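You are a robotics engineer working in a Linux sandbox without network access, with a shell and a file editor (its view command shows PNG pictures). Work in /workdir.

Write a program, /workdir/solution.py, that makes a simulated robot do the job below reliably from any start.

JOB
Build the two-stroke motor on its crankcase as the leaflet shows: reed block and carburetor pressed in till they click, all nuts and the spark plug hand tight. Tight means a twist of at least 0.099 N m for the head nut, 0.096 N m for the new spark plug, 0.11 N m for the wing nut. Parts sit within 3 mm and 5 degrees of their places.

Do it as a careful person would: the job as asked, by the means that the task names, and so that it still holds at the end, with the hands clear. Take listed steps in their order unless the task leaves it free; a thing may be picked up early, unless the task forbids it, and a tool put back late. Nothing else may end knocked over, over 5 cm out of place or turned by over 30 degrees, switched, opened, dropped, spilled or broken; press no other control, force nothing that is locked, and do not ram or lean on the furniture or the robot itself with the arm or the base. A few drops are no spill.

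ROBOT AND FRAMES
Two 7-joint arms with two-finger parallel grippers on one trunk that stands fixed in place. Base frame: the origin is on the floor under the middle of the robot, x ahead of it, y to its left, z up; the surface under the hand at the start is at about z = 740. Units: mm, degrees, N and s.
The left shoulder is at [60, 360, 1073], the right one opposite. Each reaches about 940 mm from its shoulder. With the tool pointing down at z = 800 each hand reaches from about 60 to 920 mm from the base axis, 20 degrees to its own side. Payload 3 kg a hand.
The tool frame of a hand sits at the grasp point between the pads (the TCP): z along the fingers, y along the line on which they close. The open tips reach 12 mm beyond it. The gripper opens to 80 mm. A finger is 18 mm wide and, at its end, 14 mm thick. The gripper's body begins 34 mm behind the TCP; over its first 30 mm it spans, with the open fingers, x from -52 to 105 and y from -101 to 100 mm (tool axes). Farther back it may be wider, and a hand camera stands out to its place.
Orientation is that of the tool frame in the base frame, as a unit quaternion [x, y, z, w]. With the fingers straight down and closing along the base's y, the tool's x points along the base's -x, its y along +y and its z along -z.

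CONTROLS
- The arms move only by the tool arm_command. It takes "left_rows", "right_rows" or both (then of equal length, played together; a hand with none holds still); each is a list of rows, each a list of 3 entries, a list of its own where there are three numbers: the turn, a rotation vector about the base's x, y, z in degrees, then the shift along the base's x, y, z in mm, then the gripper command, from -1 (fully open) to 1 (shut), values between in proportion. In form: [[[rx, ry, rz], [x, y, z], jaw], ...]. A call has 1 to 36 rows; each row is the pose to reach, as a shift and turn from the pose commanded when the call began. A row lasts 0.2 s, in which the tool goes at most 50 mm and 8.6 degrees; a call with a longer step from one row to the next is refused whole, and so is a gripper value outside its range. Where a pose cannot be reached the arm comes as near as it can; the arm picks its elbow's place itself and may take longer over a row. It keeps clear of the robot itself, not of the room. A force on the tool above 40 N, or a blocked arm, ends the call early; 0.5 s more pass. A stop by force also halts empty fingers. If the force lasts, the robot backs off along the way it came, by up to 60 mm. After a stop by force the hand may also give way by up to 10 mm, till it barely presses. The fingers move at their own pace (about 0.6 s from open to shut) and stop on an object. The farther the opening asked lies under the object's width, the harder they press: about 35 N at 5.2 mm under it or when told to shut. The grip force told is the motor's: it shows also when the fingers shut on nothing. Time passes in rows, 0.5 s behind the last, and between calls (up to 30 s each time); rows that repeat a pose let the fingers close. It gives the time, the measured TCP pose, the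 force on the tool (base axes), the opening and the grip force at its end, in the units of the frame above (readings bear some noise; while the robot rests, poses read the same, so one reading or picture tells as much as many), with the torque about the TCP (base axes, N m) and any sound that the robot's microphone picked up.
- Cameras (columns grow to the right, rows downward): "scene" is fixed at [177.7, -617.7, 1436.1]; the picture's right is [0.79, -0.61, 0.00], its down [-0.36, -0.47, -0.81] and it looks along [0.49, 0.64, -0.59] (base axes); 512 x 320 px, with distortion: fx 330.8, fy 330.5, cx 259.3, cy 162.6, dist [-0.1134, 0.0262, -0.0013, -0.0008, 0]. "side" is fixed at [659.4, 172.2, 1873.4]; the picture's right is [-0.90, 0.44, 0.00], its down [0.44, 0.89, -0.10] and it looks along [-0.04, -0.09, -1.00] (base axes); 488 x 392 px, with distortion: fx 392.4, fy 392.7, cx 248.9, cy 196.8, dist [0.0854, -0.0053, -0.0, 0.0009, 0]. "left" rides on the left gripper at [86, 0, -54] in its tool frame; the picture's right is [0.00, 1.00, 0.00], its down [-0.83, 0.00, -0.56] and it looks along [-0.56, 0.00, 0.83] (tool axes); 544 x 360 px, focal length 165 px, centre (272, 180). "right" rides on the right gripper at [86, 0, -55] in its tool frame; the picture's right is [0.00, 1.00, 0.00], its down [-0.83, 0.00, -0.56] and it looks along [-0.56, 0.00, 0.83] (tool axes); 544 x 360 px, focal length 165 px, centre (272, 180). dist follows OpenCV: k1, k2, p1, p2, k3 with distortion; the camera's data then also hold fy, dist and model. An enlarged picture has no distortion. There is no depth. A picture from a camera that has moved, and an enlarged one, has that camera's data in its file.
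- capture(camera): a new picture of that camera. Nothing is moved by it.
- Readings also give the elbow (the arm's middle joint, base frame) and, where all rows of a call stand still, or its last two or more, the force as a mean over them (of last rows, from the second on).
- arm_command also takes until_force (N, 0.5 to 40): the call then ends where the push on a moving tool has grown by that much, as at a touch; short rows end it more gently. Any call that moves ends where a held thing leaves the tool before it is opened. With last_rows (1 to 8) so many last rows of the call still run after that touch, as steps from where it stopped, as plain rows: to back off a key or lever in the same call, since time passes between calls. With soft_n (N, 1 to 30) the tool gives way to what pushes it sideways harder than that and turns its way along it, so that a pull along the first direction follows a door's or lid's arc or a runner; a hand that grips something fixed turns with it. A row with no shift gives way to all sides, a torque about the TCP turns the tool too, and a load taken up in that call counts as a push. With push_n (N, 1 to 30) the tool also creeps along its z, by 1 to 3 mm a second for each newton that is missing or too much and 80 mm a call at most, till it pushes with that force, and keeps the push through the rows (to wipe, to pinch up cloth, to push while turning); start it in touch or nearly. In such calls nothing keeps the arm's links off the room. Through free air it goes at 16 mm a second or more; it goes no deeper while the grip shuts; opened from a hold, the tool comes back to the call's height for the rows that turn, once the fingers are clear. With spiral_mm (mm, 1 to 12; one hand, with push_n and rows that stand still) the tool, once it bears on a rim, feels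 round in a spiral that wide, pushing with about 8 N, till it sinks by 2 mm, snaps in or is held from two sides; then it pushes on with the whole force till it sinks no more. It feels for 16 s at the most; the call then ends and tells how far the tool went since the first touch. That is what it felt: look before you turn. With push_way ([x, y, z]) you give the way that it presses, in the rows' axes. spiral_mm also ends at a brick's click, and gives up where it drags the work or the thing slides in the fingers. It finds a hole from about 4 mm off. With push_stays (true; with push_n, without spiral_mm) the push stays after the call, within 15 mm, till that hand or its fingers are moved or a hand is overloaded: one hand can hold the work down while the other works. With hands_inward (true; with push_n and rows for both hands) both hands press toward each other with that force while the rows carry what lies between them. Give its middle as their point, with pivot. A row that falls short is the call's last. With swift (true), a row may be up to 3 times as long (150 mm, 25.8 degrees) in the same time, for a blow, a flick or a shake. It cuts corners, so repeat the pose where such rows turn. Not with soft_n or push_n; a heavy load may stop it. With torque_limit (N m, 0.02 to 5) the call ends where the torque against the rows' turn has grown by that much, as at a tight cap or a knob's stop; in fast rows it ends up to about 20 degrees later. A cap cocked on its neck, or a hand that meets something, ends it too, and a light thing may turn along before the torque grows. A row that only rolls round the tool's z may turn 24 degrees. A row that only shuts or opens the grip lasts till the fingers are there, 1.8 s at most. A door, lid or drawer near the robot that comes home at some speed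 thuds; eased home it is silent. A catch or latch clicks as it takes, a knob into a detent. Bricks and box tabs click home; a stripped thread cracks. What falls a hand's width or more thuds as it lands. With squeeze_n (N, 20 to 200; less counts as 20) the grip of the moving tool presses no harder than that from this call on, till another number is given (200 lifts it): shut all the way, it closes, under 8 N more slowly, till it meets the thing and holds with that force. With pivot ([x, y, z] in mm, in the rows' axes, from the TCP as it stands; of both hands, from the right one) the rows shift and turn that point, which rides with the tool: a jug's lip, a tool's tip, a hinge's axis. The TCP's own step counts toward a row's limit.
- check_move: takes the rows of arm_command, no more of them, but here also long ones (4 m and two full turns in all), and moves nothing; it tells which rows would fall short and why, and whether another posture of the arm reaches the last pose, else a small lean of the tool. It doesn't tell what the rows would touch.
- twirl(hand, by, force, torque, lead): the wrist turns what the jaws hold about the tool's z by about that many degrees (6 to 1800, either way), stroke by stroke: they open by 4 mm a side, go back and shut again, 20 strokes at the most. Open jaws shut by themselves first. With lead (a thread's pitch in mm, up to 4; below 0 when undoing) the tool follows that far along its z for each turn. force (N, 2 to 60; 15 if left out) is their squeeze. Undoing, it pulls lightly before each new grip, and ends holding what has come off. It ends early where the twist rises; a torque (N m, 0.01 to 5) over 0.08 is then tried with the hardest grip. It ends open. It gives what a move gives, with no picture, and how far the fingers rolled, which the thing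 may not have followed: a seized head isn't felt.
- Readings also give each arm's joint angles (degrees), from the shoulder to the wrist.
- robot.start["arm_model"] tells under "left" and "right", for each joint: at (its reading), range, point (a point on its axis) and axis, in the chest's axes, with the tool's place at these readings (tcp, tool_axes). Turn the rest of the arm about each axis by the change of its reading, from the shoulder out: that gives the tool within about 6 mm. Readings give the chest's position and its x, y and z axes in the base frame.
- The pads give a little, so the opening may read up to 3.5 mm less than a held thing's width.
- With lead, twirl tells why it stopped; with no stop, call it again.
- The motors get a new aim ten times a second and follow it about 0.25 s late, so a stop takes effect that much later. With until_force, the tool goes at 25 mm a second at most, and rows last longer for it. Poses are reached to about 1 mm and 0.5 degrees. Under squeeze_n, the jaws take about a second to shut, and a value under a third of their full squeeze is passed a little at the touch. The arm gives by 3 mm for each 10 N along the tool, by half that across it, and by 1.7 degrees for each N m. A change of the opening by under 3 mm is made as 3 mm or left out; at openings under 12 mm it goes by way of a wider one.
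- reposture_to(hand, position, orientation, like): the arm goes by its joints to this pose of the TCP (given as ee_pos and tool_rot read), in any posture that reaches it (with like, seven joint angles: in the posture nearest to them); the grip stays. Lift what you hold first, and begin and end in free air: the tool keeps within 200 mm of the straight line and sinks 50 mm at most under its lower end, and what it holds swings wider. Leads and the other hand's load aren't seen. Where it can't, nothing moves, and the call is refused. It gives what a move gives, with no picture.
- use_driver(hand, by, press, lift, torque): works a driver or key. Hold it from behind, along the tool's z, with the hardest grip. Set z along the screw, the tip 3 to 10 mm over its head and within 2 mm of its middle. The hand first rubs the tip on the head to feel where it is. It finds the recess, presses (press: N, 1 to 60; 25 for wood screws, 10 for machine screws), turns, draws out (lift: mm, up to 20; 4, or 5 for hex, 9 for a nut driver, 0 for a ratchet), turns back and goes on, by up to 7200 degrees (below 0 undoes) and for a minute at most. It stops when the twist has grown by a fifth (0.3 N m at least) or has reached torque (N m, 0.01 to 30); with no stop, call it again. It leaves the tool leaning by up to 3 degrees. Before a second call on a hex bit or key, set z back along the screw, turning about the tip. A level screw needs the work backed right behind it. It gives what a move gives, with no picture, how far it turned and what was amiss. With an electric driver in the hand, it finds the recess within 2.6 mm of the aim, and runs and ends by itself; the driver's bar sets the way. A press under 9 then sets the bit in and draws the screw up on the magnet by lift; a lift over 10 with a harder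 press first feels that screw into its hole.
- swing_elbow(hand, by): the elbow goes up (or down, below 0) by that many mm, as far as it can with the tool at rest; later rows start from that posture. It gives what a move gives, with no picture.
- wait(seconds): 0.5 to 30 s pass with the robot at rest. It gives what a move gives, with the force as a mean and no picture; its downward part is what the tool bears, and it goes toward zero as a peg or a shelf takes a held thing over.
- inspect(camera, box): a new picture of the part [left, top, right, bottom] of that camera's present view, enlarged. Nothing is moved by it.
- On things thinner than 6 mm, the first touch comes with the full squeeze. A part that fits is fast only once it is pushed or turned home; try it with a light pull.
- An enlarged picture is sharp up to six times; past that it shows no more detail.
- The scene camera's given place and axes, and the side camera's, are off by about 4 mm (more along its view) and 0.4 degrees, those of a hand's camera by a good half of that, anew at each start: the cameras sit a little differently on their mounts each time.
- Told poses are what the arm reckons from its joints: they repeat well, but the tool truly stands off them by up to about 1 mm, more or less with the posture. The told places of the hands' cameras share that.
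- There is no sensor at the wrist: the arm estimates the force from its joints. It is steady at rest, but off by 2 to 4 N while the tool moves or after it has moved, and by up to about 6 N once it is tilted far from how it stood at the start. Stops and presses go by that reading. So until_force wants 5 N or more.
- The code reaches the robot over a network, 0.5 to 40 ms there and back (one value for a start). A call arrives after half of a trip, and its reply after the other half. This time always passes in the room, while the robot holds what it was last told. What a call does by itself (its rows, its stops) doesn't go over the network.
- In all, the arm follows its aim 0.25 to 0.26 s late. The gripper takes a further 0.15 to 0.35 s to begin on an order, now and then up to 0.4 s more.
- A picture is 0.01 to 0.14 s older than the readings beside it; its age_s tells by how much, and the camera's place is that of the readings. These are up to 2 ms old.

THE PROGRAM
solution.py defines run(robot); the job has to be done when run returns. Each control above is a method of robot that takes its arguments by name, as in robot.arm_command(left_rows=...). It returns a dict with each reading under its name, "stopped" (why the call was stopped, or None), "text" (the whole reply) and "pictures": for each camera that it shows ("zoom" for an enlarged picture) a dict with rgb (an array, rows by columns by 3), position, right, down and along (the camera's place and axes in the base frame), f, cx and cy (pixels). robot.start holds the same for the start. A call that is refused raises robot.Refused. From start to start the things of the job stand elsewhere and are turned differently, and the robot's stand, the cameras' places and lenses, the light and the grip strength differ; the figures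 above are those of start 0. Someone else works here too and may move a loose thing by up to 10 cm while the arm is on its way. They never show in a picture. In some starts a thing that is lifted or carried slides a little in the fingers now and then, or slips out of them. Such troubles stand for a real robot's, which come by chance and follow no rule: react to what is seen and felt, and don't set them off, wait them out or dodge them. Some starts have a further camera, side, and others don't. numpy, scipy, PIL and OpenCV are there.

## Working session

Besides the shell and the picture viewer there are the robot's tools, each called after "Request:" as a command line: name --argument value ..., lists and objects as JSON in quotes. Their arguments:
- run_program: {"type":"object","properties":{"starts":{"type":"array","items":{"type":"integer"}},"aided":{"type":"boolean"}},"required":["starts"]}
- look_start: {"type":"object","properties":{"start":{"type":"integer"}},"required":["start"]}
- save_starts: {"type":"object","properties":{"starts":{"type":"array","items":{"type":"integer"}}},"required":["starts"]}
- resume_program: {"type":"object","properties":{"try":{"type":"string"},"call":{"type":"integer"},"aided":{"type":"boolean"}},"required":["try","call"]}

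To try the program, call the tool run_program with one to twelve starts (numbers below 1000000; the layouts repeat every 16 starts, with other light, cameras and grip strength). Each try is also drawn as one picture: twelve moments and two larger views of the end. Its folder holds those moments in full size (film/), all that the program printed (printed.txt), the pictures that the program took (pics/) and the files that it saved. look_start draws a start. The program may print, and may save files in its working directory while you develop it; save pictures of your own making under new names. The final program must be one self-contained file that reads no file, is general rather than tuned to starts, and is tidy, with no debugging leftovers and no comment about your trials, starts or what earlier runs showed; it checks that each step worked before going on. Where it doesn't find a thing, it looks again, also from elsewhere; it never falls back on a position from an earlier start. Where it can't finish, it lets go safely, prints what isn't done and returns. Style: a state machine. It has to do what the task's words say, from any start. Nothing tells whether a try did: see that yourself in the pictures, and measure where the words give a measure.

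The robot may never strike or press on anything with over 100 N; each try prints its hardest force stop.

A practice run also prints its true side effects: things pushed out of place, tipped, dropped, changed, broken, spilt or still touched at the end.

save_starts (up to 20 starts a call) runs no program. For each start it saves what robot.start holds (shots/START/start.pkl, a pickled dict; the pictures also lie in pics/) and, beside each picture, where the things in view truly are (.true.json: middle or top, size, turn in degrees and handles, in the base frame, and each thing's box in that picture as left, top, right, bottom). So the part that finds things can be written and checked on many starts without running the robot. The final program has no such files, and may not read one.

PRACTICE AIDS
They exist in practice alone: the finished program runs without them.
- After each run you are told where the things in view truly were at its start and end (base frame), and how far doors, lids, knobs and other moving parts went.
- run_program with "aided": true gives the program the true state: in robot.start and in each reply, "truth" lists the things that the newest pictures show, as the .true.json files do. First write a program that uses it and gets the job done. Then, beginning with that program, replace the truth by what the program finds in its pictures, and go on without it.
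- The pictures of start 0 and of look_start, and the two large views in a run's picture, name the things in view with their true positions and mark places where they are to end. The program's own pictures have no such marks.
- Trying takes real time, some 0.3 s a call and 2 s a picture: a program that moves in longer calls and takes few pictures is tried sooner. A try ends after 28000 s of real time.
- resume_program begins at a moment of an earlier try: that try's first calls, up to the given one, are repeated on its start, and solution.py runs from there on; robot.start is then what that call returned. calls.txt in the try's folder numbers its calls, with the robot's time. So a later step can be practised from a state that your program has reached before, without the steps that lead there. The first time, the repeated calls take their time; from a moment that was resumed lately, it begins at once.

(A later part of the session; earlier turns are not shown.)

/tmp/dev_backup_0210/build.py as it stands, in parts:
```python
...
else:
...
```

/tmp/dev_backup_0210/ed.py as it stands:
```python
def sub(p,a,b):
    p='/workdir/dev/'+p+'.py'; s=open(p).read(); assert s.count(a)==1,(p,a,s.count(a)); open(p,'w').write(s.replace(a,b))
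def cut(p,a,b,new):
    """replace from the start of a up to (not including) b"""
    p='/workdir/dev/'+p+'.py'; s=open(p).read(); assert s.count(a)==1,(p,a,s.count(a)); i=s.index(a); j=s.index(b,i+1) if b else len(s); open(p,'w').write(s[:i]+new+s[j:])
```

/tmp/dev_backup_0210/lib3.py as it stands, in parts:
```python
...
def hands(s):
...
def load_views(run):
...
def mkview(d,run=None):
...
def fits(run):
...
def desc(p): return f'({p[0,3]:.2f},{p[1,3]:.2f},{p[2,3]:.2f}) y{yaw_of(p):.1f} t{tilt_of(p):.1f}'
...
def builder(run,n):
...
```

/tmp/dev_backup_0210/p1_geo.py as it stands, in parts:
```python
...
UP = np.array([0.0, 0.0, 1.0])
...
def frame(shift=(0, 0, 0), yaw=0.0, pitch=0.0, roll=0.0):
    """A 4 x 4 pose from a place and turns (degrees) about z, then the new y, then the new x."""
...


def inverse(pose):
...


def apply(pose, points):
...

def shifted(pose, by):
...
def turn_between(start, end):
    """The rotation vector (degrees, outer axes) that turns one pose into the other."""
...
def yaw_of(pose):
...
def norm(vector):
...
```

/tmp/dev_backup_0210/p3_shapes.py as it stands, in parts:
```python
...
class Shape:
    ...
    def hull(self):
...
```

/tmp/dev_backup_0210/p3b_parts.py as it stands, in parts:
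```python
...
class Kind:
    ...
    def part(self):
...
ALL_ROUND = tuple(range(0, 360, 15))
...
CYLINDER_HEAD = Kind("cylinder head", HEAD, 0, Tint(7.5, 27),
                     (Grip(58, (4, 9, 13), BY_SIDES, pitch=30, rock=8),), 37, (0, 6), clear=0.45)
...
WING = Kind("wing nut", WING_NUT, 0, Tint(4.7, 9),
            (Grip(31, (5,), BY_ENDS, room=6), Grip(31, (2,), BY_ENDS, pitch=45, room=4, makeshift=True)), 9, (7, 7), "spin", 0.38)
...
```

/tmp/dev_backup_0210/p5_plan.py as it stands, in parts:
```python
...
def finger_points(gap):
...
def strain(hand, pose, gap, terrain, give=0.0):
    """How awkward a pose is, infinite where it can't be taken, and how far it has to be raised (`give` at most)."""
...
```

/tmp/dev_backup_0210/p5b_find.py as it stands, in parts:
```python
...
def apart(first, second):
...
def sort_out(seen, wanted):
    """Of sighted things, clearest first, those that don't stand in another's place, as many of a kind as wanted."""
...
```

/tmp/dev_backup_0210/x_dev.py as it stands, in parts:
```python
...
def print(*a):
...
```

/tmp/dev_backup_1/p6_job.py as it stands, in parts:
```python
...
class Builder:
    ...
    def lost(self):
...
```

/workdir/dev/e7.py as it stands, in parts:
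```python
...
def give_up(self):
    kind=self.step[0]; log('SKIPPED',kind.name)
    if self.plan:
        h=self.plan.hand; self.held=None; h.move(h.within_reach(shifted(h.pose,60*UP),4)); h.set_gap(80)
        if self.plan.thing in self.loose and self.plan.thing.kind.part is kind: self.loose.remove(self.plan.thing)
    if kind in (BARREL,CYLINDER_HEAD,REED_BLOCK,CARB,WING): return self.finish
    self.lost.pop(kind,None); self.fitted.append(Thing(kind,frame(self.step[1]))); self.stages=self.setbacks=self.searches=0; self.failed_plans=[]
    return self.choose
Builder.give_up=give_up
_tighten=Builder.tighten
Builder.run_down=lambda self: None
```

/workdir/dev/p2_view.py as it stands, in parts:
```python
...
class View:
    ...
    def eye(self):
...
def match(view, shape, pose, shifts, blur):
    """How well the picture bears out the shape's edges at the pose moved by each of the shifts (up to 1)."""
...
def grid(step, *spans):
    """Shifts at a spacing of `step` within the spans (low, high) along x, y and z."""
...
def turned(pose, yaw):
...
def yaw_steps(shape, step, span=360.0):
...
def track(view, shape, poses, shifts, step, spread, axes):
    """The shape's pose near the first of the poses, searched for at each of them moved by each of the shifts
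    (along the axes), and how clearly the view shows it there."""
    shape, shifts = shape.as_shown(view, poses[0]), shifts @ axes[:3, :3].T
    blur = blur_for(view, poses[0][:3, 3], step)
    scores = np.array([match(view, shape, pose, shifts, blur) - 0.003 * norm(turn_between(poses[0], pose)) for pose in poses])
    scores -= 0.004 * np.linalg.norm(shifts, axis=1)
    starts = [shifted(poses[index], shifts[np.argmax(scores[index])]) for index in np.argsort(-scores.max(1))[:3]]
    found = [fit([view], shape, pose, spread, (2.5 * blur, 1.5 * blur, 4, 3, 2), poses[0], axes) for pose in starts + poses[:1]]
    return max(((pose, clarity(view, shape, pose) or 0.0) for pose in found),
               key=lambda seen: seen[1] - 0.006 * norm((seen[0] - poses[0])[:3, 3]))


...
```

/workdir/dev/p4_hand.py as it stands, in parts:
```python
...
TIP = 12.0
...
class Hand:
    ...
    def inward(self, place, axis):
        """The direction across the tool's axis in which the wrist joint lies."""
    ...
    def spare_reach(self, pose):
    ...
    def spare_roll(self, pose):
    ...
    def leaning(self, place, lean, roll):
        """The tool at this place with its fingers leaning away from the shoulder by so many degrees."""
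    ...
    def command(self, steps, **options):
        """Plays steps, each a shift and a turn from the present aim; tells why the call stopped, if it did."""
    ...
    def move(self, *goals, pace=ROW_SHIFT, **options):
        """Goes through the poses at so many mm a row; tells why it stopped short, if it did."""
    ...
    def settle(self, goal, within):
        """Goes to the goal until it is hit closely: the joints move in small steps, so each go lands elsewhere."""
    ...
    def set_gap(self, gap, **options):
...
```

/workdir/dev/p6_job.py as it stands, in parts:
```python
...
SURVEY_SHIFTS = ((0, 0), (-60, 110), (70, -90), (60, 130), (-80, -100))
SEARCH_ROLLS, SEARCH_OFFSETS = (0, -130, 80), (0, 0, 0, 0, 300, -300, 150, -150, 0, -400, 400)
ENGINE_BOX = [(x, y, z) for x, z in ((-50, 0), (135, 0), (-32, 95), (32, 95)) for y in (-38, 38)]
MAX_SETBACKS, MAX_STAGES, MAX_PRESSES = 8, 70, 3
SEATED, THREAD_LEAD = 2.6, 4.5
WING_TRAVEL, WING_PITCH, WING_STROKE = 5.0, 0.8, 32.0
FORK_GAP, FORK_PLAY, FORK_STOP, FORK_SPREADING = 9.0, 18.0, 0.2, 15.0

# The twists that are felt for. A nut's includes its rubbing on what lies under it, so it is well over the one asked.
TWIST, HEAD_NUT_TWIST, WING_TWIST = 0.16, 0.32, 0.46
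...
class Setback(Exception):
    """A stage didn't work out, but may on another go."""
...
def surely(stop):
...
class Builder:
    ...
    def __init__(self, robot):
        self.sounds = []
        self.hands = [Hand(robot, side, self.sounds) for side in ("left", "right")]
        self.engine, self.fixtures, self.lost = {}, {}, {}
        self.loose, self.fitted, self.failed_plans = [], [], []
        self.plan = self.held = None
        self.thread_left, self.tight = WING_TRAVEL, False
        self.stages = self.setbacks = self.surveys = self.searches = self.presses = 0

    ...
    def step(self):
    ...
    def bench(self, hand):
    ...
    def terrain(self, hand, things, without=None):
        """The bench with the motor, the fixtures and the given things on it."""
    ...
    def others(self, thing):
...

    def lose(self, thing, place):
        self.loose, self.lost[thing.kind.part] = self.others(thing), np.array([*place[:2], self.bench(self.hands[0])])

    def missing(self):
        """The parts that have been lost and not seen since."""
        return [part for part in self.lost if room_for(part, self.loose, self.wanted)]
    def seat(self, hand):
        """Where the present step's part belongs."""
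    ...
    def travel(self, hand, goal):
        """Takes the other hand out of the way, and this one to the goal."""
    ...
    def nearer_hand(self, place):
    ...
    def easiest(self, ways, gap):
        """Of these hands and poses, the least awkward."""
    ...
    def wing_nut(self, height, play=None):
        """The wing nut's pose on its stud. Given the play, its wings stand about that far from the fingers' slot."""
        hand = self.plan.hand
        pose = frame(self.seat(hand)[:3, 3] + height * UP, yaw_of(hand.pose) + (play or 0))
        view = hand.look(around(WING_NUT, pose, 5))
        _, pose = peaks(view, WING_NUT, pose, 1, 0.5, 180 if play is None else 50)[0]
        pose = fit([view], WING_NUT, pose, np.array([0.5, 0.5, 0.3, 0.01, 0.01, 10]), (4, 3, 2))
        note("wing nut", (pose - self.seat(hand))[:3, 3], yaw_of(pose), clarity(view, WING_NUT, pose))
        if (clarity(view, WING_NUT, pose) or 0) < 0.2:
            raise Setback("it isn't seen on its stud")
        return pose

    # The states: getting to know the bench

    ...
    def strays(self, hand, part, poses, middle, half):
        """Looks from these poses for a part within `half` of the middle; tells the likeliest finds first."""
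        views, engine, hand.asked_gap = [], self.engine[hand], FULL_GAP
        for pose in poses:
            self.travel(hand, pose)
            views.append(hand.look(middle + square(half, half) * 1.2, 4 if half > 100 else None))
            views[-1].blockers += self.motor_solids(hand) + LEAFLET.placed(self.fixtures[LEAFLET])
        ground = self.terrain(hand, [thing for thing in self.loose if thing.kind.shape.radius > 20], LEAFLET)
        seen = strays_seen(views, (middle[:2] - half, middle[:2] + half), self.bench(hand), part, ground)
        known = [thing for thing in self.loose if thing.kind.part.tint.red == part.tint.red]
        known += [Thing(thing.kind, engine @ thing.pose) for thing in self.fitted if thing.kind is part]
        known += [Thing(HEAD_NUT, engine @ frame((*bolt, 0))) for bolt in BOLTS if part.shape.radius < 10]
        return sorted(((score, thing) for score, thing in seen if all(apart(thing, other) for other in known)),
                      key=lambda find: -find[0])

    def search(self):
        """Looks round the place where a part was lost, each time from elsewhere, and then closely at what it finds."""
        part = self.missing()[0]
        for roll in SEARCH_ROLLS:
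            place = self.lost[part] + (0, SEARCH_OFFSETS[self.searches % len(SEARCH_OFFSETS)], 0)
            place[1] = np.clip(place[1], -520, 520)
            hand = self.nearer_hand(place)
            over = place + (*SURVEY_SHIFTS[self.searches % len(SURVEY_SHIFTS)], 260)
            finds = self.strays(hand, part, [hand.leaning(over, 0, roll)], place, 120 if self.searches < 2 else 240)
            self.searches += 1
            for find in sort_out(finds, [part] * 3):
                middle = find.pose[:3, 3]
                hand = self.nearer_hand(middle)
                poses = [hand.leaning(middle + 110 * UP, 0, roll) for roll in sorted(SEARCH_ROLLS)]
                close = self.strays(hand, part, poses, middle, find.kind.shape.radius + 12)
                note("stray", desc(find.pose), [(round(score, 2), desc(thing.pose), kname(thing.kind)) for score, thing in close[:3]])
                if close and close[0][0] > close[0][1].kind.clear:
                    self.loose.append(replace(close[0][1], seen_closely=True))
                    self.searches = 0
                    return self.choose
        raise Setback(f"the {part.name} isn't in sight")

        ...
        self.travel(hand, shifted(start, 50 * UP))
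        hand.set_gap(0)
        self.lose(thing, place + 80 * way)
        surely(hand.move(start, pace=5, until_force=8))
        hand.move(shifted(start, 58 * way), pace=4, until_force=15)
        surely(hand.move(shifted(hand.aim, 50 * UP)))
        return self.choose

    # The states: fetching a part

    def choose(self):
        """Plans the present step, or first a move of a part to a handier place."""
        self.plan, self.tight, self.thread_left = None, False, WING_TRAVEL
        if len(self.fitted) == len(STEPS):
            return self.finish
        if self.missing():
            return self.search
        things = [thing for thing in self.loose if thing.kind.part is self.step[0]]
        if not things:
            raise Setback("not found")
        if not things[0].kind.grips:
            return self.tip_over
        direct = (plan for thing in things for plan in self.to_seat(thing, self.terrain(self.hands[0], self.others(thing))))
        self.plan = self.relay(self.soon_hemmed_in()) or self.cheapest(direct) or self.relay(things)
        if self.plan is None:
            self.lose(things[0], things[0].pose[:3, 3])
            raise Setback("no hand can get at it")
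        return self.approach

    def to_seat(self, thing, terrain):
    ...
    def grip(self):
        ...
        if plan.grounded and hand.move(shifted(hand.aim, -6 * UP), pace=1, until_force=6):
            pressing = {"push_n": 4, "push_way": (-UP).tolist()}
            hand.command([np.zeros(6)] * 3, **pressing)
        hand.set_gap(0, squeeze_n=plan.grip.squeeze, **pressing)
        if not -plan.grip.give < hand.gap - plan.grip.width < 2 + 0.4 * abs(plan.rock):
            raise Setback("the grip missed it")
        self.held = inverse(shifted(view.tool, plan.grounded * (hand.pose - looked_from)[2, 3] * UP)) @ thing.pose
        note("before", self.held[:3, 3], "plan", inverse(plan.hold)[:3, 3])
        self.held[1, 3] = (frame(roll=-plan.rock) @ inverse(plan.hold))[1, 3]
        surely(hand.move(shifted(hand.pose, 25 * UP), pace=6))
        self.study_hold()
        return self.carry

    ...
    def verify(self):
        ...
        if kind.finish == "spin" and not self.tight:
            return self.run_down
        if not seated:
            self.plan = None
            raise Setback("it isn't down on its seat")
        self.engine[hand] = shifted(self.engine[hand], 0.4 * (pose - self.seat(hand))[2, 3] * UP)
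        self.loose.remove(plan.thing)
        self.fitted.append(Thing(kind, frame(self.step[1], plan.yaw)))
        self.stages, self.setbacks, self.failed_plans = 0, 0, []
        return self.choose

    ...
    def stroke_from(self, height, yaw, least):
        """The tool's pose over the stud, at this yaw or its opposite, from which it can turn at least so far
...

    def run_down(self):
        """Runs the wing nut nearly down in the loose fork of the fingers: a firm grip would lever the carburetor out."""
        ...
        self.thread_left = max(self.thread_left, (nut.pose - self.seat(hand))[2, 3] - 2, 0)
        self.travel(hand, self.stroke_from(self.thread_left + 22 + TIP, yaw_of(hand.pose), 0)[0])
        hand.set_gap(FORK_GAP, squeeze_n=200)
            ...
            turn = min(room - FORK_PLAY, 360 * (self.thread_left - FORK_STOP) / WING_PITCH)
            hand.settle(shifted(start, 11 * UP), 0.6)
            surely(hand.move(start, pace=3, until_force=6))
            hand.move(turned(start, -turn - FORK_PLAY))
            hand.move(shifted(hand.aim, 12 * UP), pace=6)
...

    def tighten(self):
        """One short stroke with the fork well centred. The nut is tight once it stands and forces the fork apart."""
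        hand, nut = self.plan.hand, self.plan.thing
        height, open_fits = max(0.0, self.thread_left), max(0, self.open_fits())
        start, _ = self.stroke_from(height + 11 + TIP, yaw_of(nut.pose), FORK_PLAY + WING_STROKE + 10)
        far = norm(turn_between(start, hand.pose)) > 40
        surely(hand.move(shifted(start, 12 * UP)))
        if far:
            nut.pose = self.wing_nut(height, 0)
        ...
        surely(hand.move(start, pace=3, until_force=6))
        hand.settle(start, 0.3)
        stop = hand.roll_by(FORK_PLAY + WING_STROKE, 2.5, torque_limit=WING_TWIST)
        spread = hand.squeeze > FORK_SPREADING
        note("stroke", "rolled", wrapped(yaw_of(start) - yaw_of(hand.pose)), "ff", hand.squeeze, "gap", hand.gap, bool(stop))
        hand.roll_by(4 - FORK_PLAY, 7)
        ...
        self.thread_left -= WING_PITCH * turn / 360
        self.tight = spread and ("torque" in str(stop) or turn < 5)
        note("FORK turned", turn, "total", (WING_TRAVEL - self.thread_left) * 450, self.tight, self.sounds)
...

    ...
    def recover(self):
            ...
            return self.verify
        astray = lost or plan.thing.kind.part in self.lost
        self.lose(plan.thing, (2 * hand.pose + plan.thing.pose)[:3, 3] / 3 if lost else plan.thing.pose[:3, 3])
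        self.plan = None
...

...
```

View /workdir/runs/067_start213/film.png

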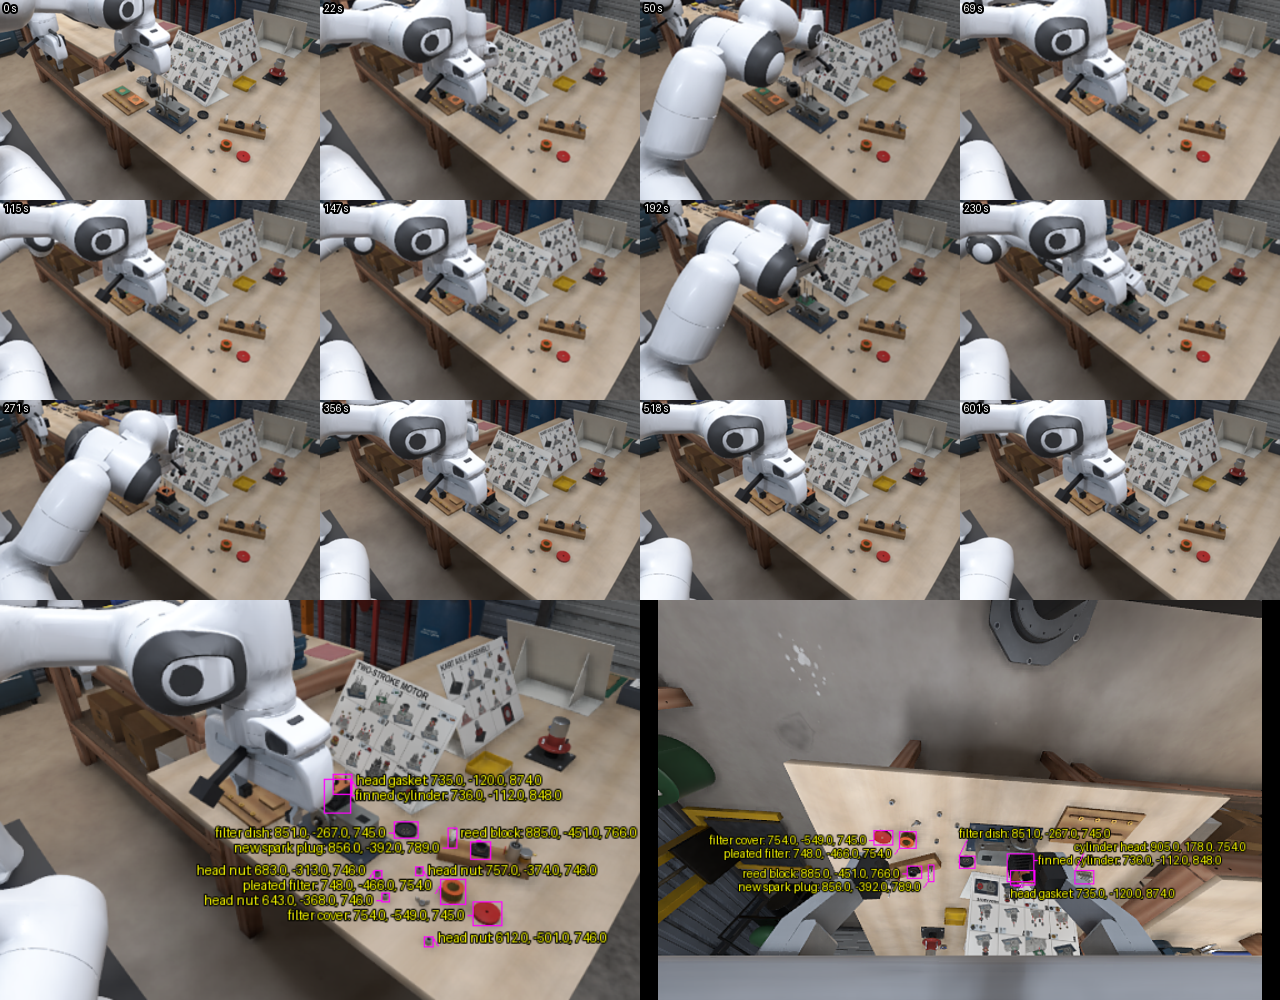

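```bash
cd /workdir; for s in 208 209 210 211 214; do r=runs/067_start$s; echo == $s; grep -E "NOTE stroke|NOTE FORK" $r/log.txt | sed -e "s/.*NOTE stroke rolled/r/; s/.*NOTE FORK//; s/'//g; s/snap/S/g; s/pop/P/g" | paste - - | cut -c1-130; done; grep -h "0.32" runs/067_start209/log.txt runs/067_start211/log.txt | grep twirl | sed -e 's/.*q \[[^]]*\]//' | cut -c1-200; grep -l crack runs/067*/log.txt
```

```text
== 208
r 50.46 ff 0.1 gap 9.0 False	 turned 42.8 total 2203.67 False [S, S, P, S]
r 50.73 ff 0.1 gap 9.9 False	 turned 38.98 total 2242.65 False [S, S, P, S]
r 50.49 ff 5.1 gap 6.6 False	 turned 38.49 total 2281.14 False [S, S, P, S]
r 50.13 ff 7.7 gap 6.5 False	 turned 38.87 total 2320.01 False [S, S, P, S]
r 50.58 ff 0.1 gap 8.8 False	 turned 34.93 total 2354.95 False [S, S, P, S]
r 48.66 ff 14.6 gap 8.8 False	 turned 29.66 total 2384.6 False [S, S, P, S]
r 48.48 ff 19.3 gap 9.9 False	 turned 15.68 total 2400.28 False [S, S, P, S]
r 25.6 ff 18.0 gap 10.9 True	 turned -0.04 total 2249.96 True [S, S, P, S]
== 209
r 49.18 ff 2.6 gap 9.4 False	 turned 17.62 total 2177.76 False [S, S, P, S]
r 49.38 ff 2.8 gap 9.4 False	 turned 18.92 total 2196.69 False [S, S, P, S]
r 49.23 ff 0.1 gap 9.7 False	 turned 49.72 total 2246.4 False [S, S, P, S]
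r 49.37 ff 0.1 gap 9.9 False	 turned 38.91 total 2285.31 False [S, S, P, S]
r 50.53 ff 0.0 gap 9.5 False	 turned 32.98 total 2318.29 False [S, S, P, S]
r 49.11 ff 11.1 gap 8.0 False	 turned 32.36 total 2350.64 False [S, S, P, S]
r 48.55 ff 14.8 gap 8.2 False	 turned 30.89 total 2381.53 False [S, S, P, S]
r 41.18 ff 0.1 gap 9.5 True	 turned 31.58 total 2413.1 False [S, S, P, S]
r 23.63 ff 18.5 gap 10.0 True	 turned -0.12 total 2412.98 True [S, S, P, S]
== 210
r 50.84 ff 2.7 gap 8.8 False	 turned 33.32 total 2196.16 False [S, S, P, S]
r 49.16 ff 4.4 gap 9.0 False	 turned 31.18 total 2227.34 False [S, S, P, S]
r 49.17 ff 4.2 gap 9.0 False	 turned 30.7 total 2258.03 False [S, S, P, S]
r 50.28 ff 5.0 gap 9.2 False	 turned 30.96 total 2288.99 False [S, S, P, S]
r 48.97 ff 0.1 gap 9.2 False	 turned 37.12 total 2326.11 False [S, S, P, S]
r 48.87 ff 10.7 gap 8.8 False	 turned 30.05 total 2356.16 False [S, S, P, S]
r 48.68 ff 14.6 gap 9.0 False	 turned 29.05 total 2385.21 False [S, S, P, S]
r 32.07 ff 0.1 gap 9.5 True	 turned 30.68 total 2415.89 False [S, S, P, S]
r 29.91 ff 20.7 gap 10.5 True	 turned -2.49 total 2413.39 True [S, S, P, S]
== 211
r 49.25 ff 2.9 gap 9.0 False	 turned 31.0 total 2193.72 False [S, S, P, S]
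r 49.16 ff 3.1 gap 9.3 False	 turned 30.16 total 2223.88 False [S, S, P, S]
r 49.18 ff 0.1 gap 9.0 False	 turned 42.7 total 2266.57 False [S, S, P, S]
r 49.47 ff 0.1 gap 9.3 False	 turned 39.1 total 2305.67 False [S, S, P, S]
r 49.03 ff 9.8 gap 7.4 False	 turned 33.92 total 2339.59 False [S, S, P, S]
r 48.71 ff 12.9 gap 8.4 False	 turned 28.99 total 2368.58 False [S, S, P, S]
r 24.14 ff 15.5 gap 8.4 True	 turned 6.2 total 2374.78 True [S, S, P, S]
== 214
r 48.92 ff 10.9 gap 8.8 False	 turned 18.35 total 2189.95 False [S, S]
r 49.18 ff 0.2 gap 9.0 False	 turned 33.23 total 2223.19 False [S, S]
r 28.97 ff 18.1 gap 10.1 True	 turned 9.95 total 2233.13 True [S, S]
 fingers rolled: 45.0 strokes: 1
 fingers rolled: 45.0 strokes: 2
 fingers rolled: 2.0 strokes: 2 stopped: the twist at the wrist rose to the torque asked for
 fingers rolled: 45.0 strokes: 2
 fingers rolled: 45.0 strokes: 2
 fingers rolled: 45.0 strokes: 2
 fingers rolled: 1.0 strokes: 2 stopped: the twist at the wrist rose to the torque asked for
 fingers rolled: 45.0 strokes: 1
 fingers rolled: 45.0 strokes: 1
 fingers rolled: 45.0 strokes: 1
 fingers rolled: 45.0 strokes: 2
 fingers rolled: 45.0 strokes: 2
 fingers rolled: 45.0 strokes: 1
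 fingers rolled: 45.0 strokes: 2
 fingers rolled: 45.0 strokes: 1
 fingers rolled: 45.0 strokes: 2
```

```bash
cd /workdir; cp -r dev /tmp/dev_backup_0350; cat > /tmp/e3.py <<'E'
exec(open('/workdir/dev/ed.py').read())
J='p6_job'
# --- turn penalty
sub('p2_view','''    scores = np.array([match(view, shape, pose, shifts, blur) - 0.003 * norm(turn_between(poses[0], pose)) for pose in poses])
    scores -= 0.004 * np.linalg.norm(shifts, axis=1)
''','''    turns = np.array([min(20.0, norm(turn_between(poses[0], pose))) for pose in poses])
    scores = np.array([match(view, shape, pose, shifts, blur) for pose in poses])
    scores -= 0.003 * turns[:, None] + 0.004 * np.linalg.norm(shifts, axis=1)
''')
# --- search
sub(J,'''SEARCH_ROLLS, SEARCH_OFFSETS = (0, -130, 80), (0, 0, 0, 0, 300, -300, 150, -150, 0, -400, 400)
''','''SEARCH_ROLLS = (0, -130, 80)
''')
sub(J,'''MAX_SETBACKS, MAX_STAGES, MAX_PRESSES = 8, 70, 3
''','''MAX_SETBACKS, MAX_STAGES, MAX_PRESSES = 8, 90, 3
FAR_OUT, DRAG = 780.0, 80.0
''')
sub(J,'''# The twists that are felt for.''','''# Where to look for a lost part: how far back along the way that it came, how far to the left of that, and how widely.
SEARCHES = ((0.15, 0, 120), (0.6, 0, 200), (0, 0, 120), (1, 0, 200), (0, 0, 240), (0, -280, 240), (0, 280, 240),
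            (0.5, 0, 240), (0, -450, 200), (0, 450, 200))

# The twists that are felt for.''')
sub(J,'''        self.loose, self.fitted, self.failed_plans = [], [], []
''','''        self.loose, self.fitted, self.failed_plans, self.false_finds = [], [], [], []
''')
sub(J,'''    def lose(self, thing, place):
        self.loose, self.lost[thing.kind.part] = self.others(thing), np.array([*place[:2], self.bench(self.hands[0])])
''','''    def lose(self, thing, place):
        """Forgets the thing, but for where it was missed and where it came from."""
        self.loose = self.others(thing)
        self.lost[thing.kind.part] = np.array([[*end[:2], self.bench(self.hands[0])] for end in (place, thing.pose[:3, 3])])
''')
sub(J,'''        known = [thing for thing in self.loose if thing.kind.part.tint.red == part.tint.red]
''','''        known = [thing for thing in self.loose if thing.kind.part.tint.red == part.tint.red] + self.false_finds
''')
cut(J,'''        part = self.missing()[0]
''','''            for find in sort_out(finds''','''        part = self.missing()[0]
        missed, origin = self.lost[part]
        for roll in SEARCH_ROLLS:
            if self.searches == len(SEARCHES):
                print(f"The {part.name} isn't anywhere in sight.")
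                return self.give_up
            share, aside, half = SEARCHES[self.searches]
            place = missed + share * (origin - missed) + (0, aside, 0)
            place[1] = np.clip(place[1], -520, 520)
            hand = self.nearer_hand(place)
            over = place + (*SURVEY_SHIFTS[self.searches % len(SURVEY_SHIFTS)], 260)
            self.searches += 1
            finds = self.strays(hand, part, [hand.leaning(over, 0, roll)], place, half)
''')
sub(J,'''                    self.searches = 0
''','')
sub(J,'''        self.held[1, 3] = (frame(roll=-plan.rock) @ inverse(plan.hold))[1, 3]
''','''        self.held[1, 3] = (frame(roll=-plan.rock) @ inverse(plan.hold))[1, 3]
        self.searches = 0
''')
sub(J,'''self.stages, self.setbacks, self.failed_plans = 0, 0, []''','''self.stages, self.setbacks, self.failed_plans, self.false_finds = 0, 0, [], []''')
sub(J,'''        if self.plan is None:
            self.lose(things[0], things[0].pose[:3, 3])
            raise Setback("no hand can get at it")
        return self.approach
''','''        if self.plan:
            return self.approach
        thing, place = things[0], things[0].pose[:3, 3]
        if norm((place - self.nearer_hand(place).shoulder)[:2]) > FAR_OUT and thing.kind.rest == 0 and thing.kind.shape.radius > 20:
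            return self.draw_near
        if thing.seen_closely:
            self.loose, self.false_finds = self.others(thing), self.false_finds + [thing]
        else:
            self.lose(thing, place)
        raise Setback("no hand can get at it")
''')
sub(J,'''    # The states: fetching a part
''','''    def draw_near(self):
        """Drags a part that stands too far out toward the nearer arm, with the fingertips pressed on its top."""
        thing, gap = next(thing for thing in self.loose if thing.kind.part is self.step[0]), 26
        top = apply(thing.pose, thing.kind.shape.hull[:, 2].max() * UP)
        hand = self.nearer_hand(top)
        way = hand.inward(top, UP)
        poses = [hand.leaning(top, lean, roll) for lean in range(0, 46, 5) for roll in ALL_ROUND]
        poses = [shifted(pose, (top[2] - apply(pose, finger_points(gap))[:, 2].min()) * UP) for pose in poses]
        _, start = self.easiest([(hand, pose) for pose in poses], gap)
        self.lose(thing, top + DRAG * way)
        self.setbacks += 1
        if strain(hand, shifted(start, 6 * UP), gap, self.terrain(hand, self.loose))[0] == math.inf:
            raise Setback("no hand can reach it")
        self.travel(hand, shifted(start, 30 * UP))
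        hand.set_gap(gap)
        hand.move(shifted(start, 8 * UP), pace=5, until_force=8)
        hand.move(shifted(start, -10 * UP), pace=1.5, until_force=6)
        hand.command([np.r_[share * DRAG * way, 0, 0, 0] for share in np.linspace(0, 1, 25)], push_n=9, push_way=(-UP).tolist())
        surely(hand.move(shifted(hand.aim, 50 * UP), pace=10))
        return self.survey

    # The states: fetching a part
''')
sub(J,'''self.lose(plan.thing, (2 * hand.pose + plan.thing.pose)[:3, 3] / 3 if lost else plan.thing.pose[:3, 3])''','''self.lose(plan.thing, (hand.pose if lost else plan.thing.pose)[:3, 3])''')
sub(J,'''        astray = lost or plan.thing.kind.part in self.lost
''','''        astray = lost or plan.thing.kind.part in self.lost
''')
# --- wing nut
sub(J,'''        """The wing nut's pose on its stud. Given the play, its wings stand about that far from the fingers' slot."""''',
'''        """The wing nut's pose on its stud. Given the play, its wings stand about that far from the fingers' slot.
        A picture tells the stud's place well only across the line of sight, so only that is taken over."""''')
sub(J,'''            raise Setback("it isn't seen on its stud")
''','''            raise Setback("it isn't seen on its stud")
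        across = view.tool[:3, 1]
        self.engine[hand] = shifted(self.engine[hand], 0.6 * (across @ (pose - self.seat(hand))[:3, 3]) * across * (1, 1, 0))
''')
sub(J,'''self.stroke_from(self.thread_left + 22 + TIP, yaw_of(hand.pose), 0)[0]''','''self.stroke_from(self.thread_left + 22 + TIP, yaw_of(nut.pose) + 90, 0)[0]''')
sub(J,'''    def run_down(self):''','''    def straddle(self, start):
        """Lowers the fork of the fingers over the wings; where it lands on them instead, it goes up again."""
        hand = self.plan.hand
        hand.settle(shifted(start, 11 * UP), 0.6)
        blocked = hand.move(start, pace=3, until_force=6) and (hand.pose - start)[2, 3] > 1.5
        if blocked:
            hand.move(shifted(start, 11 * UP), pace=6)
        return not blocked

    def run_down(self):''')
sub(J,'''            hand.settle(shifted(start, 11 * UP), 0.6)
            surely(hand.move(start, pace=3, until_force=6))
''','''            if not self.straddle(start):
                return self.run_down
''')
cut(J,'''        start, _ = self.stroke_from(height + 11 + TIP, yaw_of(nut.pose), FORK_PLAY + WING_STROKE + 10)
''','''        hand.settle(start, 0.3)''','''        start, _ = self.stroke_from(height + 11 + TIP, yaw_of(nut.pose), FORK_PLAY + WING_STROKE + 10)
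        if not self.straddle(start):
            return self.run_down
''')
E
python /tmp/e3.py && python dev/build.py dev 4 runs/067_start213/state_138.pkl; cat > /tmp/t76.py <<'E'
exec(open('/workdir/dev/lib3.py').read())
for run,ns in (('runs/067_start215',(644,701,703,705)),('runs/066_start126',(171,198))):
    L=load_views(run); F={f[0]:f[3] for f in fits(run) if f[1]=='seen_on_guide'}
    for n in ns:
        v=mkview(L[n][3]); seat=frame((*F[n][:2,3],917.2 if '215' in run else 916.1),90); kind=WING
        poses=[turned(seat,y) for y in yaw_steps(kind.shape,0.8)]
        p,c=track(v,kind.shape,poses,grid(0.7,(0,0),(0,0),(-4,12)),0.7,np.array([0.1,0.1,12,0.5,0.5,90]),np.eye(4)); print(run[-3:],n,desc(p),round(c,2))
b=builder('067_start213',138); thing=[t for t in b.loose if t.kind is CYLINDER_HEAD][0]; gap=26
top = apply(thing.pose, thing.kind.shape.hull[:, 2].max() * UP); hand=b.nearer_hand(top); ter=b.terrain(hand,b.loose); out=[]
for lean in range(0,46,5):
    for roll in ALL_ROUND:
        pose=hand.leaning(top,lean,roll); pose=shifted(pose, (top[2] - apply(pose, finger_points(gap))[:, 2].min()) * UP)
        out.append((round(strain(hand,shifted(pose,6*UP),gap,ter)[0],1),lean,roll,round(hand.spare_reach(pose)),round(hand.spare_roll(pose))))
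print(sorted(out)[:8])
E
python /tmp/t76.py
```

```text
2149 lines
215 644 (735.08,-21.75,916.77) y165.4 t0.3 0.45
215 701 (735.00,-21.71,916.24) y151.8 t1.0 0.38
215 703 (734.80,-21.84,916.11) y151.2 t1.1 0.31
215 705 (735.05,-21.56,916.05) y150.4 t1.6 0.45
126 171 (734.45,-20.32,920.21) y90.1 t0.7 0.49
126 198 (734.52,-20.00,919.81) y165.6 t1.7 0.49
[(np.float64(0.0), 35, 0, 24, 119), (np.float64(0.0), 40, 0, 29, 119), (np.float64(0.3), 35, 15, 25, 104), (np.float64(0.3), 35, 345, 25, 134), (np.float64(0.3), 40, 15, 30, 104), (np.float64(0.3), 40, 345, 30, 134), (np.float64(0.6), 35, 30, 26, 89), (np.float64(0.6), 35, 330, 26, 149)]
```

```bash
cd /workdir; cat > /tmp/e4.py <<'E'
exec(open('/workdir/dev/ed.py').read())
J='p6_job'
sub(J,'''        spread = hand.squeeze > FORK_SPREADING
''','''        loaded, forced_apart = hand.squeeze > FORK_LOAD, "torque" in str(stop) and hand.gap > FORK_GAP + 0.5
''')
sub(J,'''self.tight = spread and ("torque" in str(stop) or turn < 5)''','''self.tight = loaded and (forced_apart or turn < 4)''')
sub(J,'FORK_STOP, FORK_SPREADING = 9.0, 18.0, 0.2, 15.0','FORK_STOP, FORK_LOAD = 9.0, 18.0, 0.2, 14.0')
sub(J,'''The nut is tight once it stands and forces the fork apart.''','''The nut is tight once it stands or forces the fork apart.''')
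E
python /tmp/e4.py && python dev/build.py dev 4 runs/067_start213/state_138.pkl; sed 's/0\[45\]\*/067*/' /tmp/t60.py > /tmp/t61.py; (python /tmp/t61.py > /tmp/o61.txt 2>&1 &)
```

```text
2149 lines
```

Request:
resume_program --try "067_start213" --call 138

```text
start 213: the program ran to its end; ended at 369 s after 45 calls; force stops 0; side effects: none; picture: runs/068_start213/film.png
truly, at the start (base frame, mm): base gasket middle [688.0, 171.0, 761.0], turned -92.0 degrees; finned cylinder middle [815.0, 56.0, 766.0], turned -112.0 degrees; head gasket middle [685.0, 51.0, 761.0], turned -92.0 degrees; cylinder head middle [851.0, 176.0, 754.0], turned -89.0 degrees; filter dish middle [851.0, -267.0, 745.0], turned -105.0 degrees; pleated filter middle [748.0, -466.0, 754.0], turned -60.0 degrees; filter cover middle [754.0, -549.0, 745.0], turned -103.0 degrees; head nut middle [757.0, -374.0, 746.0], turned -72.0 degrees; head nut middle [683.0, -313.0, 746.0], turned -63.0 degrees; head nut middle [643.0, -368.0, 746.0], turned -38.0 degrees; head nut middle [612.0, -501.0, 746.0], turned -35.0 degrees; new spark plug middle [856.0, -392.0, 789.0], turned -65.0 degrees; reed block middle [885.0, -451.0, 766.0], turned -65.0 degrees; small carburetor middle [921.0, -530.0, 804.0], turned -65.0 degrees; wing nut middle [683.0, -436.0, 749.0], turned -70.0 degrees
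truly, at the end (base frame, mm): base gasket middle [735.0, -119.0, 821.0], turned -89.0 degrees; finned cylinder middle [736.0, -112.0, 848.0], turned -90.0 degrees; head gasket middle [735.0, -120.0, 874.0], turned -90.0 degrees; cylinder head middle [736.0, -120.0, 889.0], turned -90.0 degrees; filter dish middle [851.0, -267.0, 745.0], turned -105.0 degrees; pleated filter middle [748.0, -466.0, 754.0], turned -60.0 degrees; filter cover middle [754.0, -549.0, 745.0], turned -103.0 degrees; head nut middle [757.0, -374.0, 746.0], turned -72.0 degrees; head nut middle [683.0, -313.0, 746.0], turned -63.0 degrees; head nut middle [643.0, -368.0, 746.0], turned -38.0 degrees; head nut middle [612.0, -501.0, 746.0], turned -35.0 degrees; new spark plug middle [856.0, -392.0, 789.0], turned -65.0 degrees; reed block middle [885.0, -451.0, 766.0], turned -65.0 degrees; small carburetor middle [921.0, -530.0, 804.0], turned -65.0 degrees; wing nut middle [683.0, -436.0, 749.0], turned -70.0 degrees; gasket board middle [659.0, 111.0, 750.0], turned -92.0 degrees
```

```bash
cd /workdir; cat /tmp/o61.txt | cut -c1-250 | tail -20; cat /tmp/t60.py; r=$(ls -d runs/068* | head -1); cut -c1-230 $r/log.txt | head -60
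```

```text
067_start208 nut +25 2231+45 | nut +30 2203+45 | nut +2 2189+45 | nut -27 2234+45 | lug +0 1432+2
067_start209 nut +29 2231+45 | nut +30 2159+45 | nut -27 2362+45 | nut -24 2189+45 | lug +1 1412+2
067_start210 nut -26 2188+2 | nut -24 2160+2 | nut -18 2197+1 | nut -19 2191+2 | lug +1 1412+0
067_start211 nut +22 2238+45 | nut +27 2265+45 | nut -27 2241+45 | nut -28 2233+45 | lug +0 1465+2
067_start212 nut +25 2231+45 | nut +30 2202+45 | nut -25 2303+45 | nut +4 2208+45 | lug +0 1412+2
067_start214 nut +26 2231+45 | nut +28 2156+45 | nut -29 2241+45 | nut -28 2191+45 | lug -0 1412+2
067_start215 nut +27 2459+45 | nut -30 2987+45 | nut -27 2461+45 | nut -29 2234+45 | lug +0 1464+2
 nut 28 [11  2  2  0  0  0  2  0  0  0  2  9]
plug 7 [0 0 0 0 0 1 6 0 0 0 0 0]
import re,glob,sys
import numpy as np
res=[]
for f in sorted(glob.glob('runs/0[45]*/log.txt')):
    L=open(f).read().split('\n'); cur=None; out=[]
    for l in L:
        m=re.search(r'INSERT (head nut|.*spark plug) (\d+)',l)
        if m: cur=dict(kind=m[1][-4:],rolled=[],y0=None)
        if cur is None: continue
        m=re.search(r'study_hold \w+ \(([\d.-]+),([\d.-]+),([\d.-]+)\) y([\d.-]+)',l)
        if m: cur['y0']=float(m[4])
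        m=re.search(r'fingers rolled: ([\d.-]+)',l)
        if m: cur['rolled'].append(int(float(m[1])))
        m=re.search(r'seen_on_guide \w+ \(([\d.-]+),([\d.-]+),([\d.-]+)\) y([\d.-]+)',l)
        if m and cur['rolled'] and cur['y0'] is not None:
            d=(cur['y0']-float(m[4])+30)%60-30
            out.append(f"{cur['kind'][-3:]} {d:+.0f} {sum(cur['rolled'][:-1])}+{cur['rolled'][-1]}"); res.append((cur['kind'],d)); cur=None
    if out: print(f[5:-8],' | '.join(out))
for k in (' nut','plug'):
    d=np.array([x for kk,x in res if kk==k]); print(k,len(d),np.histogram(d,np.arange(-30,31,5))[0])
[139] CHOOSE cylinder head 3
[139] DRAW_NEAR cylinder head 3
[140]     arm_c r 18  [390.6, -329.7, 1113.4] F [-1.0, 1.5, -1.7] M [-0.05, 0.02, -0.14] gap 80.0 0.0 t 279.2 q [-31, 30, 22] 
[141]     arm_c l 19  [905.1, 177.9, 811.8] F [-0.3, 1.1, -0.5] M [-0.06, -0.07, -0.07] gap 80.0 0.0 t 283.8 q [10, 2, -5] 
[142]     arm_c l 1  [905.0, 177.9, 811.8] F [-0.4, 0.6, -0.2] M [-0.05, -0.08, -0.02] gap 26.2 0.1 t 285.3 q [10, 2, -5] 
[143]     arm_c l 5 {'until_force': 8} [905.4, 178.1, 789.7] F [-1.6, -1.0, -1.1] M [0.05, -0.11, 0.15] gap 26.2 0.1 t 286.9 q [10, 2, -5] 
[144]     arm_c l 12 {'until_force': 6} [905.8, 177.7, 779.1] F [-1.8, 0.8, -0.2] M [-0.12, -0.21, 0.01] gap 26.0 0.1 t 289.7 q [11, 2, -5] stopped in row 12 (left hand): the force on the tool changed by as much as was asked; the 
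[145]     arm_c l 25 {'push_n': 9, 'push_way': [-0.0, -0.0, -1.0]} [829.7, 193.6, 778.8] F [2.0, 0.5, 10.5] M [0.13, -0.05, -0.15] gap 26.0 0.1 t 295.3 q [11, 0, -6] 
[146]     arm_c l 5  [826.7, 194.6, 819.8] F [0.0, 2.3, -1.4] M [-0.32, -0.14, -0.28] gap 26.2 0.1 t 296.8 q [11, 1, -6] 
[146] SURVEY cylinder head 3
[147]     arm_c l 19  [389.6, 329.6, 1114.0] F [0.1, 0.3, 0.8] M [-0.03, 0.0, -0.06] gap 26.2 0.0 t 301.2 q [4, 1, 1] 
[148]     arm_c r 10  [687.6, -479.8, 1056.1] F [-2.6, 0.7, 0.3] M [-0.1, -0.13, -0.06] gap 80.0 0.1 t 303.9 q [-41, 36, -16] 
[155]     arm_c r 11  [390.1, -329.5, 1113.3] F [-1.1, 1.1, 0.1] M [-0.16, -0.15, 0.14] gap 80.0 0.1 t 307.2 q [-32, 31, 23] 
[156]     arm_c l 10  [687.0, 240.5, 1055.8] F [-1.1, -0.5, -0.1] M [-0.15, 0.03, 0.05] gap 80.0 0.0 t 310.0 q [6, 5, -1] 
[162]   found 16 
[162] CHOOSE cylinder head 3
[162]   plan left 76 (839.86,191.05,739.78) y85.0 t0.0 hold (0.00,0.00,17.92) y180.0 t15.0 rock -2.666666666666667 yaw 180.0 rel 0.0 spot False cylinder head -> cylinder head 58  
[162] APPROACH cylinder head 3
[163]     arm_c l 18  [839.5, 190.2, 833.3] F [-0.1, 1.4, -1.0] M [-0.18, 0.12, -0.06] gap 80.0 0.0 t 342.5 q [-1, 20, -4] 
[164]   fit 1 approach HEAD (839.62,191.85,739.15) y84.9 t0.0 moved [-0.24 -0.16 -0.63 -0.    0.   -0.13] [0.71]
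[164] GRIP cylinder head 3
[165]     arm_c l 1  [840.1, 191.3, 833.4] F [-1.1, -0.3, 0.9] M [0.01, -0.19, -0.03] gap 74.0 0.0 t 343.6 q [-1, 20, -4] 
[166]     arm_c l 3  [840.6, 191.7, 793.3] F [-2.0, -0.1, 1.6] M [-0.01, -0.09, 0.03] gap 74.0 0.1 t 344.7 q [-1, 20, -4] 
[167]     arm_c l 9 {'until_force': 10} [840.0, 191.7, 757.6] F [-0.1, -0.2, 1.0] M [0.1, -0.13, -0.11] gap 74.0 0.1 t 347.1 q [0, 19, -4] 
[168]   fit 2 grip HEAD (839.70,191.90,739.73) y84.9 t0.0 moved [ 0.08  0.05  0.15 -0.   -0.    0.05] [0.47]
[169]     arm_c l 1 {'squeeze_n': 200.0} [839.6, 191.5, 757.3] F [-0.5, 0.6, -0.6] M [0.09, -0.12, 0.02] gap 58.6 33.5 t 349.0 q [0, 19, -4] 
[169]   NOTE before [ 4.56 -0.95 17.12] plan [ 4.64 -0.   17.31]
[170]     arm_c l 5  [839.3, 191.7, 781.8] F [0.4, -0.4, -2.6] M [0.1, 0.25, -0.17] gap 58.6 32.9 t 350.6 q [-1, 20, -4] 
[171]   fit 3 study_hold HEAD (839.59,192.23,764.18) y85.0 t0.0 moved [0.14 0.44 0.25 0.25 0.12 0.06] [0.52]
[171]   NOTE held [ 4.93 -0.69 16.77] slid [ 0.37  0.11 -0.35] [ 0.13  0.24 -0.09] 0.52
[171] CARRY cylinder head 3
[172]     arm_c l 14  [735.4, -119.8, 964.4] F [-1.0, -0.5, -3.5] M [0.0, 0.01, -0.04] gap 58.6 33.0 t 354.3 q [24, 20, -7] 
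[173]   fit 4 study_hold HEAD (735.60,-119.63,946.68) y89.9 t0.3 moved [ 0.03 -0.1  -0.02 -0.04 -0.03 -0.03] [0.51]
[173]   NOTE held [ 4.84 -0.67 16.81] slid [-0.09  0.02  0.05] [-0.02 -0.05  0.03] 0.51
[173] INSERT cylinder head 3
[174]   fit 5 register ? (735.54,-119.85,819.87) y-90.1 t0.0 moved [ 0.04 -0.35  0.1   0.   -0.    0.  ] [0.57]
[175]     arm_c l 3  [735.8, -119.6, 937.6] F [-1.0, -0.4, -1.4] M [0.03, 0.03, 0.11] gap 58.6 33.0 t 355.7 q [23, 20, -7] 
[176]   fit 6 study_hold HEAD (736.12,-119.23,920.32) y89.8 t0.3 moved [ 0.03  0.03 -0.   -0.03  0.   -0.07] [0.51]
[176]   NOTE held [ 4.87 -0.64 16.81] slid [ 0.03  0.03 -0.  ] [ 0.02 -0.03  0.06] 0.51
[177]     arm_c l 2  [735.4, -120.0, 932.0] F [-1.3, -0.2, -1.3] M [-0.07, -0.09, 0.14] gap 58.6 32.2 t 356.8 q [23, 20, -7] 
[178]     arm_c l 12 {'until_force': 6} [735.5, -120.3, 923.6] F [0.3, 1.0, -2.1] M [-0.07, 0.09, 0.15] gap 58.6 33.0 t 359.8 q [24, 20, -7] 
[178]   NOTE first down to 31.21 False
[179]     arm_c l 17 {'until_force': 10} [735.9, -120.6, 892.3] F [-1.0, 1.4, -0.5] M [-0.18, 0.05, 0.18] gap 58.6 33.6 t 363.7 q [24, 20, -7] 
[179]   NOTE down to -0.09 of 0.0
[179] RELEASE cylinder head 3
[180]     arm_c l 1  [735.8, -120.6, 892.3] F [-0.3, 0.8, -1.3] M [-0.11, 0.15, 0.13] gap 73.4 0.1 t 365.9 q [24, 20, -7] 
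[181]     arm_c l 8  [735.8, -120.2, 963.7] F [-1.1, 2.1, -0.3] M [-0.15, -0.09, -0.2] gap 73.4 0.0 t 368.1 q [24, 20, -7] 
[181] VERIFY cylinder head 3
[182]     arm_c l 1  [735.8, -120.2, 963.5] F [-1.2, 2.1, -0.2] M [-0.14, -0.05, -0.2] gap 79.4 0.1 t 369.2 q [24, 20, -7] 
[183]   fit 7 seen_on_guide HEAD (735.73,-119.84,875.22) y89.6 t0.7 moved [ 0.2   0.04  0.35 -0.07  0.73 -0.29] [0.53]
[183]   NOTE verify [ 0.04 -0.2   0.35] [-0.07  0.73 -0.29] 0.53
[183] TRUTH
[183] END 95
```

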